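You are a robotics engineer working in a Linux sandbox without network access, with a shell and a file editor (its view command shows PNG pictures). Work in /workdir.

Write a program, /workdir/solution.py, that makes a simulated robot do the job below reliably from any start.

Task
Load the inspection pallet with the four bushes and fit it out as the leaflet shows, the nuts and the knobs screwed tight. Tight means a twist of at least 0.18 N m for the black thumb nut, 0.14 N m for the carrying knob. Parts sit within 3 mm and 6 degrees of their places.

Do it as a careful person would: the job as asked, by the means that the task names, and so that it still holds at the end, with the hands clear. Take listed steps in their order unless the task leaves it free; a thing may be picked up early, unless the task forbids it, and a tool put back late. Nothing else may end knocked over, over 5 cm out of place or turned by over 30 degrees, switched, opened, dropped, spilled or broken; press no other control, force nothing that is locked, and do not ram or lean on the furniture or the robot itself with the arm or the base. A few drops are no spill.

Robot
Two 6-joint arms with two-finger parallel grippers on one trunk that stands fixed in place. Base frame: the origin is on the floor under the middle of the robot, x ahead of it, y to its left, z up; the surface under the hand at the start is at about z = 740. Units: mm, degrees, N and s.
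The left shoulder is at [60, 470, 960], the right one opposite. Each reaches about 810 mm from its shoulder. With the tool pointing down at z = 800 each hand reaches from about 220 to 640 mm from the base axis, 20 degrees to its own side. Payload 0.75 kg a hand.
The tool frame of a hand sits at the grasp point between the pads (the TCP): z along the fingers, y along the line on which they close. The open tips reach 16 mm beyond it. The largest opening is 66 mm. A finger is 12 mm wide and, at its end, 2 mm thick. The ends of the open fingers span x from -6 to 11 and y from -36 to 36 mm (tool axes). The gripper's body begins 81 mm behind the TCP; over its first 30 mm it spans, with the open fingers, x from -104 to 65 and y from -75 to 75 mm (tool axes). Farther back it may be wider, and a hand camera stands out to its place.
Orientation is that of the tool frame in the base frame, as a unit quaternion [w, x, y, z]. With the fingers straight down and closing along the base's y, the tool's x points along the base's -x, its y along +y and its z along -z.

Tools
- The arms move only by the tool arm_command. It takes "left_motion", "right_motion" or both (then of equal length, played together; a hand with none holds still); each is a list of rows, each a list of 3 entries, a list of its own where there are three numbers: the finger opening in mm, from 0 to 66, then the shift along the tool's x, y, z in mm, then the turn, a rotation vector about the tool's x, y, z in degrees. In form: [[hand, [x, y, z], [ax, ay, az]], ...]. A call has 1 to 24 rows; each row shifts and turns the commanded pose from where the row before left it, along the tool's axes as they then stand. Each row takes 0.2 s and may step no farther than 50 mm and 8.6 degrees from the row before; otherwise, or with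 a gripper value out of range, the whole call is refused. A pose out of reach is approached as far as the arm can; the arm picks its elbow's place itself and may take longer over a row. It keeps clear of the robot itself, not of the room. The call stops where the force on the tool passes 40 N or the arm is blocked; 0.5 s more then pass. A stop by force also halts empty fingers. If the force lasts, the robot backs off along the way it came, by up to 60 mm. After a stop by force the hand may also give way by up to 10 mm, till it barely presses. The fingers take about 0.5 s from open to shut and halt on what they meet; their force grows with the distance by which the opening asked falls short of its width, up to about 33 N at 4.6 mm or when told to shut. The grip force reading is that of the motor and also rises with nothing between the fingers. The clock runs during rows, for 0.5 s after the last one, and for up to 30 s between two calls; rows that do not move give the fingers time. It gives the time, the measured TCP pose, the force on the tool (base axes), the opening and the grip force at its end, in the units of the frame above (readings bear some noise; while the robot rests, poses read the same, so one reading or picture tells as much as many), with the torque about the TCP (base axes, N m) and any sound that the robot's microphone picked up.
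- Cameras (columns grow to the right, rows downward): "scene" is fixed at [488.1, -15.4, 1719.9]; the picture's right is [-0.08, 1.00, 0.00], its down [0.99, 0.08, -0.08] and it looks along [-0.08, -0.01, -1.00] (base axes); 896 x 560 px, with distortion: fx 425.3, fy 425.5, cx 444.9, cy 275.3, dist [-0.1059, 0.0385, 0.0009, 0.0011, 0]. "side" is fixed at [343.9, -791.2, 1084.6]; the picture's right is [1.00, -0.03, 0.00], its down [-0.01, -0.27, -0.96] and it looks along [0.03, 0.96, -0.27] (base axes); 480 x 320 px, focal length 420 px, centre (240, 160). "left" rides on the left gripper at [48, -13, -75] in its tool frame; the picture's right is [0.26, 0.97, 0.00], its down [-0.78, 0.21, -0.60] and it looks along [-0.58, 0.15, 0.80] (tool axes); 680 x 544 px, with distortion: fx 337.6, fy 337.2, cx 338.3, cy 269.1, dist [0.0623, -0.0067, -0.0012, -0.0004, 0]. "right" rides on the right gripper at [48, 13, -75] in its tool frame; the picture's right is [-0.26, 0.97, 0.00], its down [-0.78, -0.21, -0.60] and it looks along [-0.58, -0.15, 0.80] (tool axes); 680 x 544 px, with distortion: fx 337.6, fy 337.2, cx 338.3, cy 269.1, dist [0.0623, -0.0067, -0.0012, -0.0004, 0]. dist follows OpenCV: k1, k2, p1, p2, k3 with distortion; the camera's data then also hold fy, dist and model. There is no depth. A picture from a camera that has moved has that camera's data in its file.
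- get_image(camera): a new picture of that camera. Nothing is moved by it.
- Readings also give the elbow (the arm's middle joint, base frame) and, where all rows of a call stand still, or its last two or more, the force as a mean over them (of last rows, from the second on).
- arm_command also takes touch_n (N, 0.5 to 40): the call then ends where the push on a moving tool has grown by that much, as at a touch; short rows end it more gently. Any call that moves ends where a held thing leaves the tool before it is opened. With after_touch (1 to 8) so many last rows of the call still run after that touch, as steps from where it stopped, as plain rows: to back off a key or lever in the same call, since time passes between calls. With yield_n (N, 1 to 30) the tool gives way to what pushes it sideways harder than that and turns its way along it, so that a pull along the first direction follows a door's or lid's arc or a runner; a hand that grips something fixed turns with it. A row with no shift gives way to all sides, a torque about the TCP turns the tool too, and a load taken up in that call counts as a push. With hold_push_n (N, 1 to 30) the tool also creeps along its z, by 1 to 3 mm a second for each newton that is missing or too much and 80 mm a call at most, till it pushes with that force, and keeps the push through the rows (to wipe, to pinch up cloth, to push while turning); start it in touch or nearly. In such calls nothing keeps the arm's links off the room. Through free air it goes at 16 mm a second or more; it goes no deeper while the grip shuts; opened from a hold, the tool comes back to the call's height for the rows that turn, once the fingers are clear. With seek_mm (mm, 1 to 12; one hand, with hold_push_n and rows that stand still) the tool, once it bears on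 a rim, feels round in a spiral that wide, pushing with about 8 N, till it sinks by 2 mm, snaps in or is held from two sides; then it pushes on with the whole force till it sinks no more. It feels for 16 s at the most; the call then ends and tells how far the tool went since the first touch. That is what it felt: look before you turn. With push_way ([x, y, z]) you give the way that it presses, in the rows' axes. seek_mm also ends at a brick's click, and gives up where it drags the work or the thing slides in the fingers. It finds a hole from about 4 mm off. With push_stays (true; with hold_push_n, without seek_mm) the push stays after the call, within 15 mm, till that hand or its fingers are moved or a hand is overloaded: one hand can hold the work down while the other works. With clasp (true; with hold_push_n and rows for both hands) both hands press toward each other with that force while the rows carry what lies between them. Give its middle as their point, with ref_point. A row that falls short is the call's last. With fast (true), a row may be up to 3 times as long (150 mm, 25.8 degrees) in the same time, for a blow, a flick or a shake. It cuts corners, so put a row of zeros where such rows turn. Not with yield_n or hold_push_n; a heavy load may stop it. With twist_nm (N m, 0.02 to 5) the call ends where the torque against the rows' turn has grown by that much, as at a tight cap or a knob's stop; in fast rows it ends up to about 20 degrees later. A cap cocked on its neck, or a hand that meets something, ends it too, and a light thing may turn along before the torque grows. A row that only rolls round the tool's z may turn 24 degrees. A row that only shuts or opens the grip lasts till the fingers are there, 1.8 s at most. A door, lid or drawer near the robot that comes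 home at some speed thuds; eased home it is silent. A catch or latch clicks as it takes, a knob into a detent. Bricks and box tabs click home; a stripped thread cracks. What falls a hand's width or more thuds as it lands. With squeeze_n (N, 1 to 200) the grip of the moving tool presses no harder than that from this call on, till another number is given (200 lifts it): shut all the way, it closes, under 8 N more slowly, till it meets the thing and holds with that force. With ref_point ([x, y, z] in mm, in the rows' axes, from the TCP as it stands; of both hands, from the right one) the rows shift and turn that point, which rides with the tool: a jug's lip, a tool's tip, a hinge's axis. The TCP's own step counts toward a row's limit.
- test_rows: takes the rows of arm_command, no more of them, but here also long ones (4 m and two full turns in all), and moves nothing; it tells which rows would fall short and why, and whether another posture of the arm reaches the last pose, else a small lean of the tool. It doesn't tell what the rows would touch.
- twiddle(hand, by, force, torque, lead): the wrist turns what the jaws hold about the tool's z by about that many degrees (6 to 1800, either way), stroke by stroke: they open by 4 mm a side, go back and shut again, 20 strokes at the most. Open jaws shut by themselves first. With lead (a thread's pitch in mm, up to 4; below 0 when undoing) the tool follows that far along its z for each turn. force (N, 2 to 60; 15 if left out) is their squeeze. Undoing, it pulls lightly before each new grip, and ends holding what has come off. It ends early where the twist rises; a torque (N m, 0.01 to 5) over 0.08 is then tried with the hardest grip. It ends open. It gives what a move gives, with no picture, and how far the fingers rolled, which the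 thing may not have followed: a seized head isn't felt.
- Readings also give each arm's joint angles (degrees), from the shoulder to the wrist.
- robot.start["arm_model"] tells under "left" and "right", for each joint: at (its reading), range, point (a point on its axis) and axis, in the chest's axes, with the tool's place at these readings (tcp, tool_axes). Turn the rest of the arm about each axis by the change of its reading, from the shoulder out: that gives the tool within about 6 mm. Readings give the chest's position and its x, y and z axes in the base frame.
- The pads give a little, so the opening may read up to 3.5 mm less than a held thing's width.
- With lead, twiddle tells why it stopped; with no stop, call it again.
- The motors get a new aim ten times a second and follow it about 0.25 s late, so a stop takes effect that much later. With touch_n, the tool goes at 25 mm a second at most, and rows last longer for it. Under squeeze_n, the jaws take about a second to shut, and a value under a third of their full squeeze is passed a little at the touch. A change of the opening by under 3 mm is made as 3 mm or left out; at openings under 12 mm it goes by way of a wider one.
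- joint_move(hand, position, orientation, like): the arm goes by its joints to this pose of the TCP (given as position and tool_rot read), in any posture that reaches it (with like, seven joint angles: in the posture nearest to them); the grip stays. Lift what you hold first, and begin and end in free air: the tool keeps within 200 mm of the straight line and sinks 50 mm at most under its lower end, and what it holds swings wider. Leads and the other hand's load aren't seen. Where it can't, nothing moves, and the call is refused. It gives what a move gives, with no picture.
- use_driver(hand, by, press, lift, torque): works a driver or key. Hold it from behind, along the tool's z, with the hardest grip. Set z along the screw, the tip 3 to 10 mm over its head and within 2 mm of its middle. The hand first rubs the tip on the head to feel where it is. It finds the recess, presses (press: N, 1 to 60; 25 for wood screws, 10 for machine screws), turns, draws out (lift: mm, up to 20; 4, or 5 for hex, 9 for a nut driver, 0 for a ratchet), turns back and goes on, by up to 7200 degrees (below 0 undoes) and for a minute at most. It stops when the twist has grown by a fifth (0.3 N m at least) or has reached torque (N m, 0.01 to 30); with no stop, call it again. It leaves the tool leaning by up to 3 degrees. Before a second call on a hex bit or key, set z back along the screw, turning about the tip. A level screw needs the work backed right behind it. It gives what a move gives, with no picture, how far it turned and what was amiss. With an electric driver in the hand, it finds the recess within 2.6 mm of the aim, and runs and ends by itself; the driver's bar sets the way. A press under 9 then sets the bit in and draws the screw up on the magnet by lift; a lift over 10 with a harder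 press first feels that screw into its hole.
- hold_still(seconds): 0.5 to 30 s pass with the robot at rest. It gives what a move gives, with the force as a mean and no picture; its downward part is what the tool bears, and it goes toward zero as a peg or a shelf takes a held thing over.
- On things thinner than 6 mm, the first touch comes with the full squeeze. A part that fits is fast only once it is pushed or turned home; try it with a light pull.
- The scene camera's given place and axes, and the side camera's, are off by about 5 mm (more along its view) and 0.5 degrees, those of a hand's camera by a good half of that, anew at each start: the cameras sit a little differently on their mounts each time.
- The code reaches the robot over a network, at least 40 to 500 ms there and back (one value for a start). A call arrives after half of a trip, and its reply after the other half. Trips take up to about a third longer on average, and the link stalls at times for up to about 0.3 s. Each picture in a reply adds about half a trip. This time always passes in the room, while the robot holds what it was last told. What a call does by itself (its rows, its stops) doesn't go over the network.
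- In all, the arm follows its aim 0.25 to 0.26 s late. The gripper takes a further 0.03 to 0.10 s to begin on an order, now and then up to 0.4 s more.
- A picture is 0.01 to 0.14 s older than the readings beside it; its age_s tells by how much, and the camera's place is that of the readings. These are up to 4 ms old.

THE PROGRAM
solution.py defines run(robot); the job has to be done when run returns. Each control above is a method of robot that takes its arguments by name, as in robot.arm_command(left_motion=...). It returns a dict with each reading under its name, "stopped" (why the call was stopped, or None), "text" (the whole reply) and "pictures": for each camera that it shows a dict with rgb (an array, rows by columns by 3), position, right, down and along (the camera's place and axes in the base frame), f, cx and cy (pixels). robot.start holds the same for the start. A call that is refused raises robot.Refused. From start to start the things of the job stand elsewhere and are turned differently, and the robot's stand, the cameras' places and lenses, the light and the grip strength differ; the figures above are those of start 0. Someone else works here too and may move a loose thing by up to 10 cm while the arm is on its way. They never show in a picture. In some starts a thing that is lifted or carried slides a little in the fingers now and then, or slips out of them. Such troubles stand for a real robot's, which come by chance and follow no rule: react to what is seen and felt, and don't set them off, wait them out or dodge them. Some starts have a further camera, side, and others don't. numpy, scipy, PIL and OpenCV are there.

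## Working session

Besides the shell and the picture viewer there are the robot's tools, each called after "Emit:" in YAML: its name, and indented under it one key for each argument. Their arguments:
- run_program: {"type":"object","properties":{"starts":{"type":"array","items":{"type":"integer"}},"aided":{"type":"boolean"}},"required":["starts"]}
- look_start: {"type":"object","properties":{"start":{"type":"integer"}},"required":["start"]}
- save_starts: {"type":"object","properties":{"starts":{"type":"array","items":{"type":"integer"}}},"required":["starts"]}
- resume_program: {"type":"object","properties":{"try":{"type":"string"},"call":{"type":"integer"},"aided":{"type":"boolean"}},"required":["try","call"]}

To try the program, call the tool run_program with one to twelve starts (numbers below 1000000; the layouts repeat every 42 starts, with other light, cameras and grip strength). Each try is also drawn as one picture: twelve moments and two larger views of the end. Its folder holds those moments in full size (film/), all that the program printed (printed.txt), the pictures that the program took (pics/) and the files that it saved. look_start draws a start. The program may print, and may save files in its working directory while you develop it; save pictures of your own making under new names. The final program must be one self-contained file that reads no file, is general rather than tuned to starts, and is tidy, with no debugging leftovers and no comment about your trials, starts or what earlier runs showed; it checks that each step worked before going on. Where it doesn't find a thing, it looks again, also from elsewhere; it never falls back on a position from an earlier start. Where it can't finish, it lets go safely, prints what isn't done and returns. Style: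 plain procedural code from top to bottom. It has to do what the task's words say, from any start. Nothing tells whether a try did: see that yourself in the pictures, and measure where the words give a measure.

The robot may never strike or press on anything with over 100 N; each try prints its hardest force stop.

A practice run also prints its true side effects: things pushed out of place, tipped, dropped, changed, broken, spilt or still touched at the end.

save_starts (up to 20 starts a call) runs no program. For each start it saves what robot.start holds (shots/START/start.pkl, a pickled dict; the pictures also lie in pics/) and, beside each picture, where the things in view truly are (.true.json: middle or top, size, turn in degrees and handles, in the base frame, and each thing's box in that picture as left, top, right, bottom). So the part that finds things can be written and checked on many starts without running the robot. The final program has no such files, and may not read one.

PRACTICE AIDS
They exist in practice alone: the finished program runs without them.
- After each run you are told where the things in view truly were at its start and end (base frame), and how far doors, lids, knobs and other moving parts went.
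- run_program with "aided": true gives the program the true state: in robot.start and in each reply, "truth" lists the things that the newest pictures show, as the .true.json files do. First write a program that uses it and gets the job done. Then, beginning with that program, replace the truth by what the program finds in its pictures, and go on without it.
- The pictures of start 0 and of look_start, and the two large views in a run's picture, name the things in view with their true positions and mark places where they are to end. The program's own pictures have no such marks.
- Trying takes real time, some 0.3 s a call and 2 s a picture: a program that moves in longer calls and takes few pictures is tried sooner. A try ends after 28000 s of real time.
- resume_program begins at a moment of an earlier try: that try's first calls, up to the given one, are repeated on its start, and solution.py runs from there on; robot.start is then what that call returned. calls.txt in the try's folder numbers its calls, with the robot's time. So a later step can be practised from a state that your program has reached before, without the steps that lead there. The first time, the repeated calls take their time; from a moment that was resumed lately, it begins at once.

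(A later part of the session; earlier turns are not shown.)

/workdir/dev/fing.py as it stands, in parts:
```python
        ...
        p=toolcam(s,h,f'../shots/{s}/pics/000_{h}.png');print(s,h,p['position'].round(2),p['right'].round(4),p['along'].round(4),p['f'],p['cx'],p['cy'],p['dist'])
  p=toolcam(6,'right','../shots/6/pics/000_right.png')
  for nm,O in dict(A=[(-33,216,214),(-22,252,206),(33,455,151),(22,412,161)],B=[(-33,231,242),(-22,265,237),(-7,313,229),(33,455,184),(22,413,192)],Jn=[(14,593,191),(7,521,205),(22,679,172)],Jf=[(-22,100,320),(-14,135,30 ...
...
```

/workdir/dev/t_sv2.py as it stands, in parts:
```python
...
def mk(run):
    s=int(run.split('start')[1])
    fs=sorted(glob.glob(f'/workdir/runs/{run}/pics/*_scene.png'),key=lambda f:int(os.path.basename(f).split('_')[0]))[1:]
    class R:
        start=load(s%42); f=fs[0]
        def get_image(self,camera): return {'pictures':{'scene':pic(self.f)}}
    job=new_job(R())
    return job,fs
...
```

```bash
cd /workdir; cat src/50_tracking.py
```

```text
# ---------------------------------------------------------------- keeping track of the work

def new_job(robot):
    """All that is known of the arms and the work.

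    "errors" holds each arm's joint errors and shift and, last, the pallet's x, y and turn; "spread" is their covariance.
    """
    job = {"robot": robot, "errors": np.zeros(21), "spread": np.diag(([1.5] * 6 + [7, 7, 2]) * 2 + [1, 1, 1]) ** 2.0,
           "loose": [], "fitted": [], "boards": [], "rack": None, "arms": [], "misses": [], "bumps": []}
    job["open"] = [{"kind": kind, "place": upright(x, y, part["level"], 90), "entry": part["entry"], "turned": 0.0}
                   for kind, part in PARTS.items() for x, y in part["seats"]]
    for first, name in zip((0, 9), HANDS):
        arm = {"robot": robot, "name": name, "first": first, "errors": job["errors"][first:first + 9],
               "opening": 66.0, "held": None, "point": PINCH, "droop": DROOP.copy(), "friction": FRICTION.copy(),
               "looked": np.zeros(6), "mount_share": 0.5, "sighted": False, "rows": 0}
        take_reply(arm, robot.start)
        lose_aim(arm)
        arm["given_mount"] = arm["mount"] = inv(read_pose(arm)) @ view_of(robot.start["pictures"][name])["pose"]
        find_mount(arm, robot.start["pictures"][name])
        job["arms"].append(arm)
    return job


def pallet_pose(job):
    x, y, yaw = job["errors"][18:]
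    return upright(x, y, DECK, yaw)


def seat_pose(job, seat):
    return pallet_pose(job) @ seat["place"]


def rest_height(seat):
    """How far over its seat a part rests: a threaded one is higher until it has been turned down."""
    if seat["kind"] not in THREADS or not seat["entry"]:
        return 0.0
    return max(THREADS[seat["kind"]]["start"] - THREADS[seat["kind"]]["pitch"] * seat["turned"] / 360, 0)


def part_in(job, seat):
    return {"kind": seat["kind"], "pose": raised(seat_pose(job, seat), rest_height(seat))}


def open_seats(job, kind):
    return [seat for seat in job["open"] if seat["kind"] == kind]


def reopen(job, seat):
    seat["turned"] = 0.0
    job["fitted"] = [other for other in job["fitted"] if other is not seat]
    job["open"].insert(0, seat)


def find_mount(arm, picture):
    """Find how the camera sits on the hand from where the fingers show."""
    view = view_of(picture, arm["given_mount"])
    view["rgb"] = np.minimum(view["rgb"], 110)
    fit = best_fit(view, lambda _eye: finger_edges(reading(arm, "opening")), np.eye(4), view["pose"][:3, 3],
                   np.diag([3, 3, 3, 0.3, 0.3, 0.3]) ** 2, view["hidden"], 40, 0.9, (16, 10, 6, 4, 2.5, 2, 2))
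    if fit["share"] > arm["mount_share"]:
        arm["mount"], arm["mount_share"] = inv(fit["pose"]) @ arm["given_mount"], fit["share"]


def hand_view(arm):
    """A new picture from the hand's camera, with the fingers marked as hiding the rest."""
    picture = arm["robot"].get_image(camera=arm["name"])["pictures"][arm["name"]]
    if arm["mount_share"] < 0.9 and arm["held"] is None:
        find_mount(arm, picture)
    view = view_of(picture)
    view["joints"] = joints_of(arm["name"], view["pose"] @ inv(arm["given_mount"]))
    view["pose"] = arm["mount"]
    for side in (1, -1):
        points = finger_points(reading(arm, "opening"), side)
        blot(view["hidden"], view, points[points[:, 2] > -31], 3)
        blot(view["hidden"], view, points[points[:, 2] < -28], 3)
    view["pose"] = true_pose(arm, view["joints"]) @ arm["mount"]
    return view


def landmarks(job, view):
    """The edges of the pallet, and of the mandrels and bushes on it, that no fitted part hides."""
    pallet, covered, marks = pallet_pose(job), np.zeros_like(view["hidden"]), []
    eye = carry(inv(pallet), view["pose"][:3, 3])

    def showing(model):
        return model[sample(covered, project(view, carry(pallet, model[None, :, :3])))[0] == 0]

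    def cover(seat):
        blot(covered, view, carry(part_in(job, seat)["pose"], part_points(seat["kind"], 0)), 5)

    for seat in job["open"]:
        if seat.get("tried"):
            cover(seat)
    for seat in sorted(job["fitted"], key=lambda each: (-list(PARTS).index(each["kind"]), norm(each["place"][:3, 3] - eye))):
        if seat["kind"] in ("mandrel", "bush"):
            model = part_edges(seat["kind"], carry(inv(seat["place"]), eye), 0)
            model[:, 13] = PLAY
            marks.append(showing(moved_edges(seat["place"], model[model[:, 2] > 1][::4])))
        cover(seat)
    return np.vstack(marks + [showing(pallet_edges())])


def track_pallet(job, arm, view, tries=15):
    """Fit the pallet in a hand's picture and learn the arm's errors from it. Tells whether the fit held."""
    hidden, pallet, own = view["hidden"].copy(), pallet_pose(job), slice(arm["first"], arm["first"] + 9)
    marks = landmarks(job, view)
    if arm["held"]:
        blot(hidden, view, carry(true_pose(arm, view["joints"]) @ arm["held"]["pose"], part_points(arm["held"]["kind"])), 4)
    gone = np.abs(wrapped(view["joints"] - arm["looked"])) @ (1, 1, 0.5, 0.3, 0.5, 0.1)
    growth = np.zeros(21)
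    growth[own] = min(0.15 + gone / 40, 1) * np.array([0.1, 0.2, 0.2, 0.3, 0.3, 0.3, 1, 1, 1])
    growth[18:] = 0.5, 0.5, 0.25
    known = job["spread"] + np.diag(growth ** 2)
    slopes = np.zeros((6, 21))
    slopes[:, own] = -np.hstack([joint_slopes(arm, view["joints"], pallet[:3, 3]), np.eye(6, 3)])
    slopes[(0, 1, 5), (18, 19, 20)] = 1
    best = None
    for nudged in (0, 4):
        known = known + np.diag([0] * 18 + [nudged, nudged, nudged / 2]) ** 2
        spread = slopes @ known @ slopes.T + 1e-4 * np.eye(6)
        fit = best_fit(view, lambda _eye: marks, pallet, pallet[:3, 3], spread, hidden, tries + 8 * nudged, 0.8)
        sound = fit["hits"] >= 22 and fit["share"] >= np.interp(fit["hits"], (25, 60), (0.78, 0.55)) + 0.02 * nudged
        if sound and (best is None or fit["hits"] > 1.15 * best[0]["hits"]):
            best = fit, known, spread
        if sound and fit["share"] >= 0.8:
            break
    if best is None:
        return False
    fit, known, spread = best
    gain = known @ slopes.T @ inv(spread)
    job["errors"] += gain @ fit["change"]
    job["spread"] = known + gain @ (fit["spread"] - spread) @ gain.T
    seen_from = inv(fit["pose"]) @ view["pose"]
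    for _ in range(2):
        rest = true_pose(arm, view["joints"]) @ arm["mount"] @ inv(pallet_pose(job) @ seen_from)
        job["errors"] += gain @ twist_of(rest, pallet[:3, 3])
    view["pose"], arm["looked"] = true_pose(arm, view["joints"]) @ arm["mount"], view["joints"]
    return True


def track_held(arm, view):
    """Measure how the held part sits in the fingers."""
    held = arm["held"]
    kind, in_hand = held["kind"], dict(view, pose=arm["mount"])
    hidden, least = view["hidden"] * (kind == "nut"), 20
    for slid, spread, tries, share in ((False, (1.2, 0.5, 1.2, 1, 1.5, 1), 6, 0.45), (True, (4, 1, 4, 2, 14, 2), 50, 0.55)):
        fit = best_fit(in_hand, lambda eye: part_edges(kind, eye), held["gripped"], PINCH, np.diag(spread) ** 2.0,
                       hidden, tries, 0.8)
        if fit["hits"] >= least and fit["share"] >= share:
            held["pose"], least = fit["pose"], 1.2 * fit["hits"]
            if slid:
                held["gripped"] = fit["pose"]
        if fit["share"] >= 0.68:
            break
    arm["point"] = carry(held["pose"], (0, 0, PARTS[kind]["foot"]))


def track_part(view, part, across, tries):
    """Fit a part near where it is thought to rest. Gives how well it shows there, or 0 if it is not found."""
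    kind, lying = part["kind"], fallen(part["pose"])
    middle = np.array([0, 0, 0.6 * PARTS[kind]["top"]])
    spread = [across, across, 0.4 * across + 0.5, 0.4, 0.4, across if kind == "clamp" else 0.1]
    if lying:
        spread[3:] = max(2, 0.7 * across), max(2, 0.7 * across), 1.5 * across
    fit = best_fit(view, lambda eye: part_edges(kind, eye, -99 * lying), part["pose"], carry(part["pose"], middle),
                   np.diag(spread) ** 2.0, view["hidden"], tries, 0.85)
    if fit["hits"] < 30 or fit["share"] < (0.49 if kind == "nut" else 0.62):
        return 0
    tilt, lowest = tilt_of(fit["pose"]) * lying, carry(fit["pose"], part_points(kind))[:, 2].min()
    if fallen(fit["pose"]) != lying or abs(tilt - tilt_of(part["pose"])) > 25 or lowest < TABLE - 10:
        return 0
    axes = tipped(heading(fit["pose"][:, 2]) + 90 if 0 < tilt < 160 else heading(fit["pose"][:, 0]), tilt)
    part["pose"] = frame(carry(fit["pose"], middle) - axes @ middle, axes)
    return fit["hits"] * fit["share"] ** 3


def resting(kind, spot, yaw, tilt):
    """The pose of a part that lies over this spot."""
    points = part_points(kind) @ tipped(yaw, tilt).T
    return frame(spot - np.r_[(points.max(0) + points.min(0))[:2] / 2, points[:, 2].min()], tipped(yaw, tilt))


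def search_part(view, part):
    """Find a part that the survey showed; one that has strayed may rest in any way."""
    if not part.get("strayed") and (track_part(view, part, 6, 40) or track_part(view, part, 14, 150)):
        return True
    kind, spot = part["kind"], part["pose"][:3, 3]
    guesses = [dict(part, pose=resting(kind, spot, yaw, tilt))
               for tilt in RESTS[kind] + PROPS[kind] for yaw in range(0, 360, 24)]
    if kind == "ball":
        guesses += [dict(part, pose=resting(kind, spot, yaw, 90) @ upright(0, 0, along))
                    for along in (-16, 8) for yaw in range(12, 360, 24)]
    merits = [track_part(view, guess, 8, 24) for guess in guesses]
    standing = track_part(view, part, 12, 150)
    if max(merits) > standing:
        part["pose"] = guesses[np.argmax(merits)]["pose"]
    part["strayed"] = False
    return max(merits) + standing > 0


def find_furniture(job, view):
    """Find the pallet, the rack and the leaflet in the picture from above."""
    plan = colour_plan(view)
    top = bench_top(plan)
    pallet, score = find_slab(view, plan, PALLET, plan["dark"] & top)
    if score < 0.6:
        raise Trouble("the pallet is not seen")
    labels = [sample(view["rgb"], project(view, carry(pallet, [[(x, side * y, 0) for x in range(-20, 21, 2)]
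                                                              for y in range(56, 66)]))).mean() for side in (-1, 1)]
    place = np.r_[pallet[:2, 3], heading(pallet[:, 0]) + 180 * np.argmax(labels)]
    shift = wrapped(place - job["errors"][18:], np.array([1e4, 1e4, 180]))
    if job["rack"] is None:
        job["errors"][18:] = place
    elif norm(shift * (1, 1, 2)) > 12:
        job["errors"][18:] += shift
        job["spread"][18:, 18:] += np.diag([5, 5, 2]) ** 2
        for arm in job["arms"]:
            arm["sighted"] = False
    on_pallet = slab_mask(pallet, PALLET, 4)
    job["rack"] = find_slab(view, plan, RACK, (plan["dark"] + 2.0 * plan["blue"]) * (top & ~on_pallet))[0]
    job["slabs"] = on_pallet | slab_mask(job["rack"], RACK, 4)
    outlines = find_boards(top & ~plan["bench"] & ~morph(job["slabs"], cv2.MORPH_DILATE, 8))
    job["boards"] = [foot_of(view, outline) for outline in outlines]
    job["barred"] = np.any([outline_mask(outline) for outline in outlines] + [~morph(top, cv2.MORPH_DILATE, 24)], 0)
    job["top"], job["free"] = top, morph(plan["bench"], cv2.MORPH_CLOSE, 10)
    return plan


def spot_parts(job, view):
    """All that may be a loose part in this picture."""
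    for seat in job["fitted"]:
        blot(view["hidden"], view, carry(seat_pose(job, seat), part_points(seat["kind"], 0)), 1)
    return find_parts(view, colour_plan(view), job["barred"], job["slabs"], slab_mask(job["rack"], RACK, 4))


def count_near(part, others, reach):
    return sum(other["kind"] == part["kind"] and norm((other["pose"] - part["pose"])[:2, 3]) < reach for other in others)


def choose_parts(job, found):
    """For each open seat, the likeliest of the parts found. What was there all along, or sought in vain, is doubtful."""
    def doubt(part):
        at_first = sample(job["clutter"], part["cell"][None, None])[0, 0] if "clutter" in job and "cell" in part else 0
        return part["doubt"] + 2 * at_first + count_near(part, job["misses"], 12)

    chosen = [part for part in job["loose"] if "seat" in part]
    for part in sorted(found, key=doubt):
        if count_near(part, chosen, np.inf) < len(open_seats(job, part["kind"])) and not count_near(part, chosen, 24):
            chosen.append(dict(part, doubt=doubt(part), strayed=not count_near(part, job.get("first", [part]), 5)))
    job["loose"] = [part for part in chosen if part.get("doubt", 0) < 3.5]


def survey(job):
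    """With both arms out of the way, find everything from above; if a part is missing, look with the hands as well."""
    for arm in job["arms"]:
        park(arm)
    view = view_of(job["robot"].get_image(camera="scene")["pictures"]["scene"])
    plan = find_furniture(job, view)
    found = spot_parts(job, view) + [dict(part_in(job, seat), doubt=1.4) for seat in job["open"] if seat.get("tried")]
    choose_parts(job, found)
    for arm, y in product(job["arms"], (330, 90)):
        plain = [part for part in job["loose"] if part.get("doubt", 0) < 1.5]
        if len(plain) == len(job["open"]) or any(each["held"] for each in job["arms"]):
            break
        use_arm(job, arm)
        travel(arm, frame((310, np.sign(SHOULDER[arm["name"]][1]) * y, 980), tool_axes(0, 0)))
        found += [dict(part, doubt=part["doubt"] + 0.5) for part in spot_parts(job, hand_view(arm))]
        choose_parts(job, found)
    taken = np.any([slab_mask(part["pose"], (76, 76)) for part in job["loose"]], 0)
    job["free"] |= taken & job["top"]
    if "first" not in job:
        job["first"] = [dict(part) for part in job["loose"]]
        clutter = np.where(job["slabs"], plan["white"], ~plan["bench"]) & ~taken
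        job["clutter"] = morph(clutter, cv2.MORPH_DILATE, 2).astype(np.float32)


def sight_pallet(job, arm):
    """Look at the whole pallet with this hand, which shows the arm's errors."""
    towards = (pallet_pose(job)[:3, 3] - SHOULDER[arm["name"]]) * (1, 1, 0)
    hits = 0
    for back, height, yaw in ((25, 925, 0), (20, 890, 35), (20, 890, -35), (60, 950, 0)):
        spot = SHOULDER[arm["name"]] + towards / norm(towards) * min(norm(towards) - back, 555)
        travel(arm, frame((spot[0], spot[1], height), tool_axes(heading(towards) + yaw, 0)))
        hits += track_pallet(job, arm, hand_view(arm), 20 if hits else 120)
        if hits == 2:
            arm["sighted"] = True
            return
    raise Trouble(f"the {arm['name']} hand does not see the pallet")


def use_arm(job, arm):
    """Get the other arm out of the way and this one's errors measured."""
    for other in job["arms"]:
        if other is not arm:
            park(other)
    if not arm["sighted"]:
        sight_pallet(job, arm)
```

```bash
cd /workdir; cat src/00_head.py src/60_planning.py
```

```text
"""Load the inspection pallet: mandrels, bushes, clamps, nuts, knobs and datum balls."""
from itertools import product

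import cv2
import numpy as np
from numpy.linalg import inv, norm
from scipy.optimize import linear_sum_assignment
from scipy.spatial.transform import Rotation

# The robot (mm, degrees).
HANDS = ("left", "right")
SHOULDER = {"left": np.array([60.0, 470.0, 960.0]), "right": np.array([60.0, -470.0, 960.0])}
LINK, ELBOW, WRIST = 300.0, 59.55, 199.7
LEAST_JOINTS = np.array([-175, -100, 20, -175, -100, -175])
# Each joint: how far it trails its command for friction, how far it droops, how quickly it takes up its lead against
# friction, by what part of a row it lags behind the quickest joint, and its stiffness in N m a degree.
FRICTION = np.array([0.2, 0.95, 0.45, 0.28, 0.32, 0.18])
DROOP, DROOP_RANGE = np.array([0, 1.2, 0.2, 0, 0.2, 0]), np.array([1.2, 1.6, 2.5, 1.2, 1.6, 1.2])
EAGERNESS = np.array([6, 6, 2, 3, 2, 3])
LAG = np.array([0.3, 0, 0.03, 0.06, 0.47, 0.2])
STIFFNESS = np.radians([43, 265, 227, 78, 37, 10.4])
# In the tool frame: the finger tips, and the point between them that is set on a part's axis.
TIP_Z, PINCH = 15.5, np.array([3.0, 0, 12])
# Sections through a finger: z, least x, greatest x, inner and outer y beyond half the opening.
FINGER = np.array([(TIP_Z, -1.9, 8, 0, 2), (-30, -18.3, 17.2, 4.6, 22), (-45, -27, 26, 6, 30), (-66, -22, 22, 8, 40)])

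# The pallet, in its own frame: x along it, z = 0 on its top.
TABLE, DECK = 740.0, 761.0
MANDREL_HOLES = [(-42, 36), (42, 36), (-42, -36), (42, -36)]
BALL_HOLES = [(-100, 52), (-100, -52), (100, -52)]
LONG_STUDS = [(-42, 0), (42, 0)]
SHORT_STUDS = [(-100, 0), (100, 0)]
STUDS = [(x, y, 52) for x, y in LONG_STUDS] + [(x, y, 10) for x, y in SHORT_STUDS]
PALLET, RACK = (236, 140), (200, 92)
TRANSIT = 885.0
LEANS = range(0, 64, 4)

# The parts in the leaflet's order. level: height of the seat over the pallet; entry: how far over its seat a part meets
# its hole or stud; foot, top: heights on the part; grips: height, heading on the part, width and how unwelcome it is.
PARTS = {
    "mandrel": {"seats": MANDREL_HOLES, "level": 0, "entry": 12, "foot": -12, "top": 21, "grips": [(5.3, 0, 28, 0)]},
    "bush": {"seats": MANDREL_HOLES, "level": 8, "entry": 13, "foot": 0, "top": 22, "grips": [(14, 0, 44, 0)]},
    "clamp": {"seats": LONG_STUDS, "level": 30, "entry": 22, "foot": 0, "top": 10,
              "grips": [(5.5, 0, 18, 0), (5.5, 90, 50, 9)]},
    "nut": {"seats": LONG_STUDS, "level": 40, "entry": 12, "foot": 0, "top": 14, "grips": [(8.5, 0, 26, 0)]},
    "knob": {"seats": SHORT_STUDS, "level": 0, "entry": 10, "foot": 0, "top": 40, "grips": [(32, 0, 28, 0)]},
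    "ball": {"seats": BALL_HOLES, "level": 0, "entry": 12, "foot": -12, "top": 34,
             "grips": [(7, 0, 14, 0), (22.7, 0, 13, 25)]},
}
# Threaded parts: how far over the seat the thread takes, its pitch, and the twist that makes them tight (N m).
THREADS = {"nut": {"start": 6.0, "pitch": 1.0, "tight": 0.18}, "knob": {"start": 7.5, "pitch": 1.25, "tight": 0.14}}
FIRST_TURN = 40
# The tilts at which a part that has fallen rests on a flat top, the one that is easiest to stand up first,
# and further tilts at which it may be propped on something.
RESTS = {"mandrel": (51, 115), "bush": (90,), "clamp": (90,), "nut": (90, 180), "knob": (77, 180), "ball": (90,)}
PROPS = {"mandrel": (28, 85), "bush": (30, 55), "clamp": (45,), "nut": (40,), "knob": (35, 100), "ball": (30, 60)}

# Colour channels in which an edge is sought, as weights of red, green and blue.
LIGHT = np.array([1, 1, 1]) / 3
BLUE, RED, YELLOW = np.array([-1, 0, 1]), np.array([1, -1, 0]), np.array([0.5, 0.5, -1])

# Round parts as (radius, height) from their seat upwards.
SPHERE = [(7 * np.sin(a), 27 - 7 * np.cos(a)) for a in np.radians(np.arange(24, 181, 12))]
PROFILE = {
    "mandrel": [(4, -12), (5, -11), (5, -0.01), (14, 0), (14, 8), (9.75, 8.01), (9.75, 17), (7.3, 21.3)],
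    "ball": [(3, -12), (4, -11), (4, -0.01), (7, 0), (7, 12), (2.5, 17), (2.5, 20.4)] + SPHERE,
    "bush": [(22, 0), (22, 22)],
    "nut": [(7, 0), (7, 3.99), (12, 4), (13, 5), (13, 13.4), (12.4, 14)],
    "knob": [(8, 0), (8, 24), (14, 26), (14, 37), (11, 40)],
}
BALL_R, BALL_Z = 7.0, 27.0
CHAMFER, PLAY = 0.6, 1.1
BORE = {"clamp": 4.0, "bush": 10.2, "nut": 3.35}

# A part from above: colour, least and greatest area, width, height of the middle of what shows, how odd a look it is.
LOOKS = [
    ("mandrel", "blue", 300, 1200, 29, 10, 0),
    ("bush", "white", 1000, 2400, 44, 21, 0),
    ("bush", "white", 550, 1150, 23, 38, 1.2),
    ("bush", "pale", 1000, 2400, 44, 30, 1.5),
    ("clamp", "red", 350, 1500, 20, 8, 0),
    ("nut", "dark", 300, 1000, 26, 10, 0),
    ("knob", "yellow", 350, 1400, 31, 30, 0),
    ("ball", "white", 70, 400, 13, 26, 0),
]


# ---------------------------------------------------------------- choosing hand and grip

def relief_of(job, without):
    """The height of everything on the bench but one part, cell by cell, with a narrow and a wide margin."""
    relief = np.full(GRID.shape[:2], TABLE, np.float32)
    relief[slab_mask(pallet_pose(job), PALLET) | slab_mask(job["rack"], RACK)] = DECK
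    shapes = [carry(pallet_pose(job), 4 * ring(8) + (x, y, height)) for x, y, height in STUDS]
    shapes += [carry(seat_pose(job, seat), part_points(seat["kind"])) for seat in job["fitted"] if seat is not without]
    shapes += [carry(part["pose"], part_points(part["kind"])) for part in job["loose"] if part is not without]
    for points in sorted(shapes + job["bumps"], key=lambda p: p[:, 2].max()):
        cv2.fillConvexPoly(relief, cv2.convexHull(cells_of(points).round().astype(np.int32)), points[:, 2].max())
    for foot, width in job["boards"]:
        local = carry(inv(foot), GRID)
        relief = np.maximum(relief, TABLE + np.clip(1.7 * local[..., 0], 0, 320) * (np.abs(local[..., 1]) < width / 2))
    return [cv2.dilate(relief.astype(np.float32), disc(margin)) for margin in (2, 8)]


def slant_of(axes):
    """How far the fingers point from straight down."""
    return 180 - tilt_of(axes)


def grip_pose(pose, height, yaw, lean):
    """The tool's pose on a part, by the heading and lean that it has once the part stands."""
    axes = turn(pose[:3, 0] * tilt_of(pose)) @ tool_axes(yaw, lean)
    return raised(frame(carry(pose, (0, 0, height)) - axes @ PINCH, axes), min(slant_of(axes) / 16, 2.4))


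def hand_points(arm, width):
    """Points all over the underside of a hand whose fingers open and shut on this width, in the tool frame."""
    rail = [(x, y, z) for x, z in ((-38, -99), (-22, -79), (0, -79), (22, -79), (35, -99)) for y in range(-77, 78, 7)]
    housing = [(x, y, z) for x, z in ((-104, -95), (-85, -103), (-113, -115)) for y in range(-24, 25, 6)]
    camera = [arm["mount"][:3, 3] + (x, y, z) for x, z in ((-4, -6), (7, 4), (18, -8)) for y in range(-12, 13, 4)]
    fingers = [finger_points(opening, side) for opening in (width - 2, width + 12) for side in (1, -1)]
    return np.vstack(fingers + [rail, housing, camera])


def pose_cost(arm, pose, points, reliefs):
    """How awkward a pose is for the arm, and how near the hand comes to other things there."""
    slant = slant_of(pose)
    if slant > 70:
        return np.inf
    swing, lift, bend, swivel, pitch, roll = np.abs(joints_for(arm, pose))
    if swing > 73 or norm(carry(pose, (0, 0, -WRIST))[:2]) < 215:
        return np.inf
    if lift > 69.5 or not 24 < bend < 150 or swivel > 100 or not 18 < pitch < 118 or roll > 150:
        return np.inf
    stretch = max(56 - bend, 0) ** 2 / 25 + max(40 - bend, 0) + 8 * max(lift - 66, 0)
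    points = carry(pose, points)
    hard, soft = ((sample(relief, cells_of(points)[None])[0] - points[:, 2]).max() for relief in reliefs)
    return (stretch + max(36 - pitch, 0) + (swivel + roll) / 20 + 0.15 * slant + 0.015 * max(slant - 20, 0) ** 2
            + np.clip(25 * hard, 0, 100 + max(hard, 0)) + np.clip(2 * soft, 0, 10))


def cost_of(plan):
    return plan["cost"]


def plan_move(arm, kind, source, target, reliefs, sweep):
    """The easiest grip by which this arm takes a part from the source to the target and there turns it by sweep."""
    best = {"cost": np.inf}
    leans, swing = (range(-180, 180, 5), 150) if fallen(source) else (LEANS, 100)
    for height, across, width, unwelcome in PARTS[kind]["grips"]:
        points = hand_points(arm, width)
        for lean in leans:
            cost, yaws = unwelcome + 6 * max(abs(lean - 5) - 45, 0) * (fallen(source) and not fallen(target)), []
            for pose in (source, target):
                if cost >= best["cost"]:
                    break
                if kind == "clamp" or fallen(pose):
                    choices = heading(pose[:, 0]) + (across if kind == "clamp" else 90) + np.array([0, 180])
                else:
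                    choices = heading(pose[:3, 3] - SHOULDER[arm["name"]]) + np.arange(swing, -swing - 1, -10)
                costs = [pose_cost(arm, grip_pose(pose, height, yaw, lean), points, reliefs) for yaw in choices]
                if pose is target:
                    costs = [max(costs[k:k + sweep // 10 + 1]) for k in range(len(costs) - sweep // 10)]
                cost += min(costs)
                yaws.append(choices[np.argmin(costs)])
            if cost < best["cost"]:
                best = {"cost": cost, "arm": arm, "lean": lean, "height": height, "width": width,
                        "take": yaws[0], "put": yaws[1]}
    return best


def easiest(job, part, seats, reliefs):
    """The easiest move of the part to one of these seats, by either arm."""
    plans = [{"cost": np.inf, "seat": seats[0] if seats else None}]
    for arm, seat in product(job["arms"], seats):
        sweep = FIRST_TURN if part["kind"] in THREADS and seat["entry"] else 0
        plans.append(dict(plan_move(arm, part["kind"], part["pose"], seat_pose(job, seat), reliefs, sweep), seat=seat))
    return dict(min(plans, key=cost_of), part=part)


def by_way_of(job, part, stops, seats, reliefs, best):
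    """The move to one of the stops, if going on from there to one of the seats is easier than the best plan so far."""
    for stop in stops:
        plan = easiest(job, part, [stop], reliefs)
        if plan["cost"] + 35 < best["cost"]:
            onward = easiest(job, dict(part, pose=seat_pose(job, stop)), seats, reliefs)
            best = min(best, dict(plan, cost=plan["cost"] + 35 + onward["cost"], then=onward["seat"]), key=cost_of)
    return best


def bench_spots(job, hands, without=None):
    """Free spots on the bench that these hands reach well."""
    room = morph(job["free"] & (relief_of(job, without)[0] <= TABLE), cv2.MORPH_ERODE, 36)
    spots, chosen = GRID[room] * (1, 1, 0) + (0, 0, TABLE), []
    while len(spots) and len(chosen) < 3:
        awkward = np.max([np.abs(norm(spots - SHOULDER[name], axis=1) - 480) for name in hands], 0)
        chosen.append(spots[(awkward + 3 * np.maximum(320 - spots[:, 0], 0)).argmin()])
        spots = spots[norm(spots - chosen[-1], axis=1) > 50]
    return chosen


def bench_stop(job, kind, pose):
    return {"kind": kind, "place": inv(pallet_pose(job)) @ pose, "entry": 0}


def plan_righting(job, part):
    """How to stand a fallen part up; or else to lay it so that this can be done; or, before that, to lay it in the open."""
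    kind, reliefs = part["kind"], relief_of(job, part)
    spots = [spot for name in HANDS for spot in bench_spots(job, [name], part)]

    def lays(tilt, places):
        return [bench_stop(job, kind, resting(kind, spot, yaw, tilt)) for spot in places for yaw in range(0, 360, 60)]

    stands = open_seats(job, kind) if PARTS[kind]["foot"] < 0 else [bench_stop(job, kind, upright(*spot)) for spot in spots]
    if tilt_of(part["pose"]) > 160:
        part["pose"] = min((frame(part["pose"][:3, 3], tipped(yaw, 180)) for yaw in range(0, 180, 20)),
                           key=lambda pose: easiest(job, dict(part, pose=pose), lays(180, spots[::3]), reliefs)["cost"])
    best = easiest(job, part, stands, reliefs)
    if best["cost"] > 70:
        best = by_way_of(job, part, lays(RESTS[kind][0], spots), stands, reliefs, best)
    if best["cost"] > 140:
        best = by_way_of(job, part, lays(RESTS[kind][-1], spots[::2]), lays(RESTS[kind][0], spots[::3]), reliefs, best)
    return best


def plan_part(job, kind):
    """Which loose part goes to which seat next, by which hand and grip; or where it is set down for another grip."""
    pegged, seats = PARTS[kind]["foot"] < 0, open_seats(job, kind)
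    parts = [part for part in job["loose"] if part["kind"] == kind]
    if not parts:
        raise Trouble(f"no loose {kind} is seen")
    for part in parts:
        if fallen(part["pose"]):
            return plan_righting(job, part)
        if any(part.get("seat") is seat for seat in seats):
            return easiest(job, part, [part["seat"]], relief_of(job, part))
    parts = [(part, relief_of(job, part)) for part in [part for part in parts if part.get("strayed")] or parts]
    plans = [[easiest(job, part, [seat], reliefs) for part, reliefs in parts] for seat in seats]
    pairs = zip(*linear_sum_assignment([[min(plan["cost"], 150) for plan in row] for row in plans]))
    best = (max if pegged else min)((plans[row][column] for row, column in pairs), key=cost_of)
    if best["cost"] > 50:
        target = best["seat"]
        stops = [seat for seat in seats if seat is not target]
        if not pegged:
            stops = [bench_stop(job, kind, upright(*spot)) for spot in bench_spots(job, HANDS)]
        for part, reliefs in parts:
            best = by_way_of(job, part, stops, [target], reliefs, best)
    return best


def make_way(job, part, target):
    """Where no hand takes a part to the target, have a fitted one of its kind go on there. Tells whether one can."""
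    def cost(seat):
        return (easiest(job, part_in(job, seat), [target], relief_of(job, seat))["cost"]
                + easiest(job, part, [seat], relief_of(dict(job, fitted=[]), part))["cost"])

    seat = min((seat for seat in job["fitted"] if seat["kind"] == part["kind"]), key=cost, default=None)
    if seat is None or fallen(part["pose"]) or PARTS[part["kind"]]["foot"] == 0 or cost(seat) > 150:
        return False
    reopen(job, seat)
    job["loose"].insert(0, dict(part_in(job, seat), seat=target))
    return True


def plan_strokes(job, seat):
    """The arm, the lean and the first and last heading of a long and easy stroke round a threaded part."""
    pose, reliefs = seat_pose(job, seat), relief_of(job, seat)
    height, _, width, _ = PARTS[seat["kind"]]["grips"][0]
    rounds = []
    for arm, lean in product(job["arms"], LEANS):
        points = hand_points(arm, width + 2)
        yaws = heading(pose[:3, 3] - SHOULDER[arm["name"]]) + np.arange(150, -151, -5)
        rounds.append((arm, lean, yaws, [pose_cost(arm, grip_pose(pose, height, yaw, lean), points, reliefs) for yaw in yaws]))
    for limit, enough in ((24, 80), (32, 70), (42, 55), (54, 40), (70, 30), (99, 15)):
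        best = {"cost": 0, "first": 0, "last": 0}
        for arm, lean, yaws, costs in rounds:
            total = 0
            for yaw, cost in zip(yaws, costs):
                if total >= 0:
                    total, first = 0, yaw
                total += cost - limit
                best = min(best, {"cost": total, "arm": arm, "lean": lean, "first": first, "last": yaw}, key=cost_of)
        if best["first"] - best["last"] >= enough:
            return dict(best, height=height)
    raise Trouble(f"there is no room to turn the {seat['kind']}")


def plan_deep_strokes(job, seat):
    """Short strokes on a nut with the fingers reaching down astride its clamp, which gives them a better hold."""
    pose, reliefs = seat_pose(job, seat), relief_of(job, seat)
    height, _, width, _ = PARTS["nut"]["grips"][0]
    plans = []
    for arm, lean, middle in product(job["arms"], range(0, 40, 4), heading(pose[:, 0]) + np.array([0, 180])):
        ahead = heading(pose[:3, 3] - SHOULDER[arm["name"]])
        first, last = ahead + wrapped(middle - ahead) + (10, -10)
        cost = max(pose_cost(arm, grip_pose(pose, height, yaw, lean), hand_points(arm, width), reliefs) for yaw in (first, last))
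        plans.append({"cost": cost, "arm": arm, "lean": lean, "first": first, "last": last, "height": -4.5 - lean / 16})
    return min(plans, key=cost_of)
```

View /workdir/runs/029_start4878/film.png

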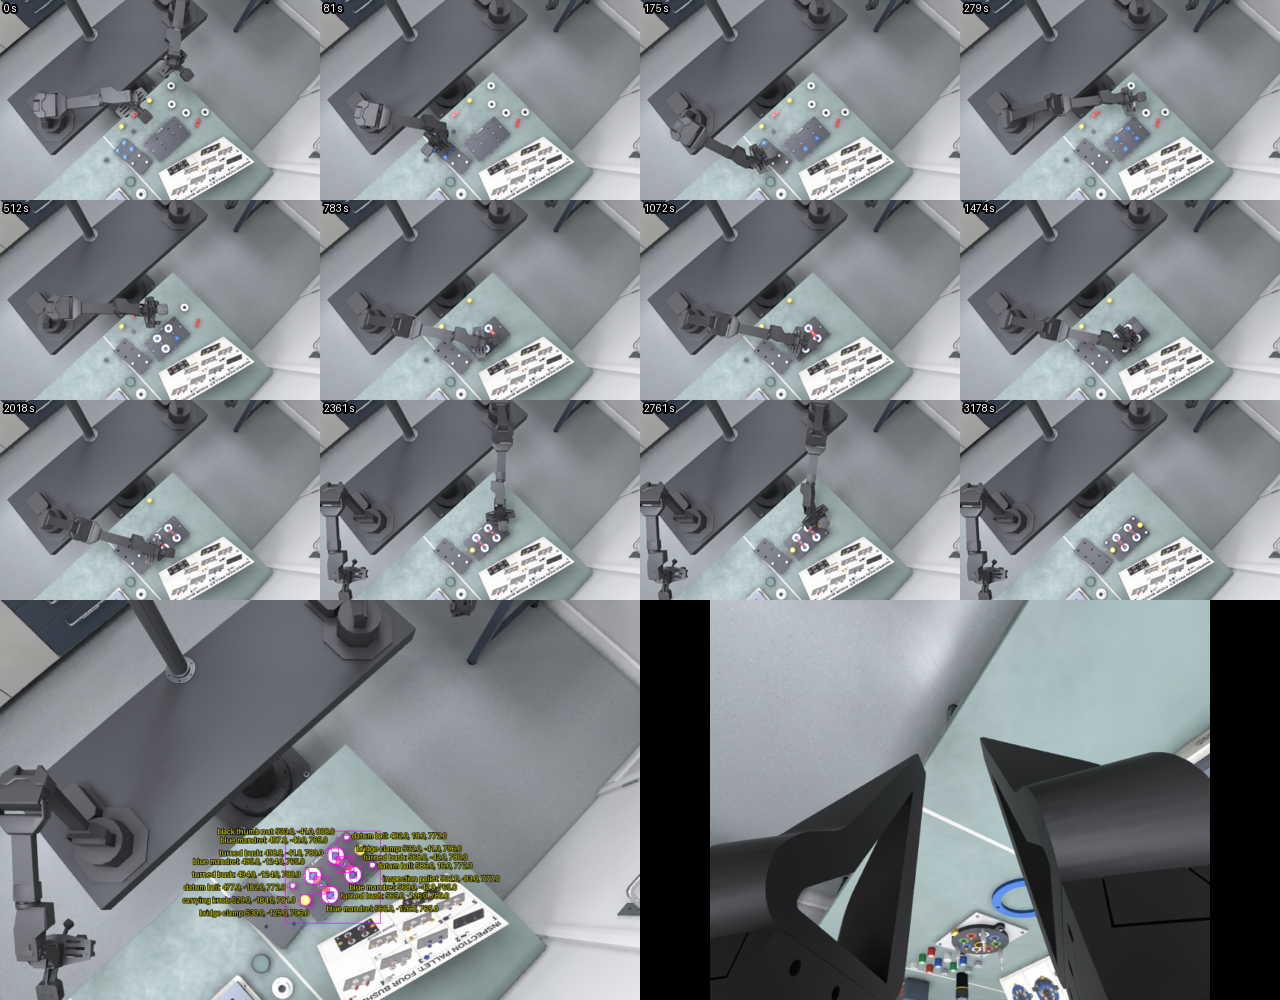

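```bash
cd /workdir; ls runs/029_start4878/pics | grep png | tr '\n' ' ' | sed 's/_right.png/r/g; s/_left.png/l/g; s/_scene.png/S/g' ; echo; head -3 runs/029_start4878/calls.txt | cut -c1-300; grep -n twist_nm runs/029_start4878/calls.txt | cut -c1-40 | head -40; cat dev/crop.py; cat src/40_motion.py
```

```text
000l 000r 000S 000_side.png 008S 012l 015l 017l 020l 027r 029r 033r 036r 048r 050r 061r 066r 070r 073r 084r 086r 096r 1009r 1011r 1018r 101r 1028r 1030r 1039r 1041r 1049r 1057r 1061r 1063r 1073r 107r 1084r 1094r 1105r 110r 1115r 1125r 1136r 1146r 1148r 1158r 1160r 1170r 1172r 1184l 1186l 1194l 1196l 1202l 120r 1210l 1214l 1216l 1227l 1238l 123r 1247l 1256l 1266l 1275l 1284l 1294l 1303l 1312l 1321l 1331l 1340l 1349l 134r 1358l 1367l 1376l 1386l 138r 1395l 1406l 1415l 1426l 142r 1435l 1444l 144r 1454l 1465l 1467l 1476l 1478l 1487l 1489l 1501r 1503r 1512r 1514r 1526r 1528r 1538r 153r 1542r 1545r 1547r 1556r 1558r 155r 1568r 1572r 1576r 1578r 1585r 1587r 1596r 1600r 167r 172r 175r 178r 188r 190r 202r 206r 209r 212r 220r 222r 233r 238r 245l 247l 255l 257l 269l 274l 281r 283r 296S 298l 301l 307r 309r 321r 323r 334r 339r 343r 345r 353r 355r 367r 371r 379l 381l 390l 392l 400l 404l 411r 413r 421r 423r 436r 440r 444r 446r 456r 458r 464r 471r 476r 478r 490r 502r 514r 526r 540r 552r 563r 574r 586r 599r 609r 622r 632r 642r 644r 654r 656r 666r 668r 676r 688r 690r 700r 702r 711r 718r 722r 724r 734r 746r 757r 768r 778r 790r 802r 814r 823r 834r 844r 854r 864r 875r 884r 894r 906r 917r 927r 937r 947r 958r 967r 969r 978r 988r 990r 999r 
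1 1.1 s joint_move
2 6.7 s arm_command
3 7.8 s joint_move
import sys,cv2,numpy as np
sys.path.insert(0,'/workdir/dev')
from common import tile
n,sc=int(sys.argv[1]),float(sys.argv[2]); x0,y0,x1,y1=map(int,sys.argv[3].split(','))
ims=[]
for f in sys.argv[4:]:
    im=cv2.imread('/workdir/runs/'+f)
    if im is None: print('no',f); continue
    im=cv2.resize(im[y0:y1,x0:x1],None,fx=sc,fy=sc,interpolation=cv2.INTER_CUBIC if sc>1 else cv2.INTER_AREA); cv2.putText(im,f[9:],(3,14),0,.5,(0,255,255),1); ims.append(im)
cv2.imwrite('/workdir/v/m.png',tile(ims,n))


# ---------------------------------------------------------------- moving the arms

class Trouble(Exception):
    """A step did not work."""


def reading(arm, name):
    return np.array(arm["reply"][arm["name"] + "_" + name], float)


def read_pose(arm):
    return frame(reading(arm, "position"), Rotation.from_quat(np.roll(reading(arm, "tool_rot"), -1)).as_matrix())


def take_reply(arm, reply):
    """Keep the readings; the joint angles are refined by the finer reading of the tool's position."""
    arm["reply"] = reply
    joints = np.delete(reading(arm, "joint angles"), 2)
    if arm["name"] == "left":
        joints *= (-1, 1, 1, -1, 1, -1)
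    position = pose_of(arm["name"], joints)[:3, 3]
    slopes = np.stack([(pose_of(arm["name"], joints + 0.01 * e)[:3, 3] - position) / 0.01 for e in np.eye(6)], 1)
    arm["joints"] = joints + np.linalg.pinv(slopes) @ (reading(arm, "position") - position)


def true_pose(arm, joints=None):
    """Where the tool is, once the errors that the pictures have shown are added to the readings."""
    joints = arm["joints"] if joints is None else joints
    return shifted(pose_of(arm["name"], joints + arm["errors"][:6]), arm["errors"][6:])


def joints_for(arm, pose):
    return joints_of(arm["name"], shifted(pose, -arm["errors"][6:])) - arm["errors"][:6]


def joint_slopes(arm, joints, pivot):
    """The tool's twist about the pivot for a degree of each joint."""
    back = inv(true_pose(arm, joints))
    return np.stack([twist_of(true_pose(arm, joints + 0.01 * e) @ back, pivot) / 0.01 for e in np.eye(6)], 1)


def working_point(arm):
    """The foot of the held part, or else the point between the finger tips."""
    return carry(true_pose(arm), arm["point"])


def miss_of(arm, goal):
    return carry(goal, arm["point"]) - working_point(arm)


def lose_aim(arm):
    """At the start and after a stop, the commanded pose is known only roughly."""
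    arm["aim"], arm["astray"] = pose_of(arm["name"], arm["joints"] - arm["droop"]), True


def play(arm, aims, **limit):
    """Command the arm through these joint angles. Tells whether a limit on the twist ended the move."""
    rows, poses = [], [arm["aim"]]
    for joints in aims:
        begin = poses[-1]
        whole = twist_of(inv(begin) @ pose_of(arm["name"], joints), np.zeros(3))
        count = int(max(norm(whole[:3]) / 45, norm(whole[3:]) / 8.4)) + 1
        for k in range(count):
            poses.append(begin @ twist(whole * (k + 1) / count, np.zeros(3)))
            step = twist_of(inv(poses[-2]) @ poses[-1], np.zeros(3)).round(5)
            rows.append([float(arm["opening"]), step[:3].tolist(), step[3:].tolist()])
    arm["rows"] += len(rows)
    for first in range(0, len(rows), 24):
        take_reply(arm, arm["robot"].arm_command(**{arm["name"] + "_motion": rows[first:first + 24]}, **limit))
        arm["aim"], stopped = poses[min(first + 24, len(rows))], arm["reply"]["stopped"]
        if stopped or "out of reach" in arm["reply"]["text"]:
            lose_aim(arm)
        if stopped and "torque grew" in stopped:
            return True
        if stopped:
            raise Trouble(stopped.split(";")[0])
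    return False


def renew_aim(arm):
    """In free air, set the commanded pose anew: it is lost at a stop, and it drifts over many rows."""
    try:
        take_reply(arm, arm["robot"].joint_move(
            hand=arm["name"], position=arm["aim"][:3, 3].tolist(), like=reading(arm, "joint angles").tolist(),
            orientation=np.roll(Rotation.from_matrix(arm["aim"][:3, :3]).as_quat(), 1).tolist()))
        arm["astray"], arm["rows"] = False, 0
    except arm["robot"].Refused:
        pass


def set_grip(arm, opening):
    arm["opening"] = float(min(opening, 66))
    play(arm, [joints_of(arm["name"], arm["aim"])] * 2)


def line_to(arm, goal, step):
    """Joint angles along the straight way to the goal."""
    begin = true_pose(arm)
    whole = twist_of(goal @ inv(begin), begin[:3, 3])
    count = int(max(norm(whole[:3]), 4 * norm(whole[3:])) / step) + 1
    return [joints_for(arm, twist(whole * (k + 1) / count, begin[:3, 3]) @ begin) for k in range(count)]


def aims_for(arm, path):
    """The commands that take the arm through these joint angles, each joint led against its friction and its lag."""
    steps = np.diff(np.vstack([arm["joints"], path, path[-1]]), axis=0)
    lead, aims = np.zeros(6), []
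    for joints, step, next_step in zip(path, steps, steps[1:]):
        lead = np.clip(lead + EAGERNESS * step, -arm["friction"], arm["friction"])
        aims.append(joints + lead + LAG * next_step - arm["droop"])
    return aims


def follow(arm, path, learn=True, push=0.0):
    """Go through the joint angles and take the lead off at the end.

    In free air, where the arm ends shows its droop and friction; in touch, it can be made to push down (N).
    """
    path = np.maximum(path, LEAST_JOINTS)
    aims, rest = aims_for(arm, path), path[-1] - arm["droop"]
    levers = np.degrees(joint_slopes(arm, arm["joints"], working_point(arm))[2]) / 1000
    play(arm, np.array(aims + [aims[-1], rest]) - push * levers / STIFFNESS)
    if learn and reading(arm, "ft_force")[2] < 2.5:
        excess = np.clip(arm["joints"] - path[-1], -0.8, 0.8)
        arm["droop"] = np.clip(arm["droop"] + 0.22 * excess, DROOP - DROOP_RANGE, DROOP + DROOP_RANGE)
        arm["friction"] = np.clip(arm["friction"] - 0.1 * excess * (aims[-1] - rest) / arm["friction"],
                                  0.4 * FRICTION, FRICTION + 0.6)


def steer(arm, goal, step=5.0):
    """Go straight to the goal through free air."""
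    follow(arm, line_to(arm, goal, step))


def fine_joints(arm, shift):
    """Joint angles that shift the working point a little without the shoulder, which sticks too hard for that."""
    slopes = joint_slopes(arm, arm["joints"], working_point(arm)) * (1, 0, 1, 1, 1, 1)
    slopes[3:] *= 0.2
    return arm["joints"] + np.linalg.pinv(slopes)[:, :3] @ shift


def settle(arm, goal, across, height=2.0):
    """Shift the working point through free air until it is this close to where the goal puts it."""
    for _ in range(8):
        miss = miss_of(arm, goal)
        if norm(miss[:2]) < across and abs(miss[2]) < height:
            break
        if norm(miss) > 9:
            steer(arm, goal)
        else:
            follow(arm, [fine_joints(arm, miss)])
        across, height = 1.1 * across, 1.1 * height


def rise(arm, height):
    """Lift the tool to this height."""
    pose = true_pose(arm)
    if pose[2, 3] < height - 8:
        steer(arm, raised(pose, height - pose[2, 3]), 15)


def travel(arm, goal, height=TRANSIT, learn=True):
    """Up, across and down to the goal. The wrist goes straight and its joints turn evenly."""
    rise(arm, height)
    if arm["astray"] or arm["rows"] > 300 and height > TRANSIT - 30:
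        renew_aim(arm)
    name, begin = arm["name"], arm["joints"]
    end = np.maximum(joints_for(arm, raised(goal, max(height - goal[2, 3], 0))), LEAST_JOINTS)
    ends = [pose_of(name, begin), pose_of(name, end)]
    count = int(max(norm(ends[1][:3, 3] - ends[0][:3, 3]) / 25, norm(end - begin) / 7)) + 2
    path = []
    for share in np.sin(np.linspace(0, np.pi / 2, count + 1)[1:]) ** 2:
        wrist = (1 - share) * wrist_of(name, ends[0]) + share * wrist_of(name, ends[1])
        joints = begin + share * (end - begin)
        for _ in range(3):
            joints[:3] = joints_of(name, frame(SHOULDER[name] + wrist + (0, 0, WRIST)))[:3]
            wrist[2] += (1 - share) * ends[0][2, 3] + share * ends[1][2, 3] - pose_of(name, joints)[2, 3]
        path.append(joints)
    path += [joints_for(arm, raised(goal, above))
             for above in np.arange(0, max(height - goal[2, 3], 0) ** 0.67, 2.5)[::-1] ** 1.5]
    follow(arm, path, learn)


def park(arm):
    side = np.sign(SHOULDER[arm["name"]][1])
    goal = frame(SHOULDER[arm["name"]] + (200, 180 * side, 10), tool_axes(42 * side, 0))
    if norm(goal[:3, 3] - true_pose(arm)[:3, 3]) > 40:
        travel(arm, goal, TRANSIT + 20, False)
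```

```bash
cd /workdir; f=""; for n in 423 446 456 458 464 471 478 490 540 599 632 644 656 668 676 690 702 718 724 734 790 864 927 969 990 1011 1030 1041; do f="$f 029_start4878/pics/$(printf %03d $n)_right.png"; done; python3 dev/crop.py 6 0.5 120,60,620,480 $f
```

```text
(no output)
```

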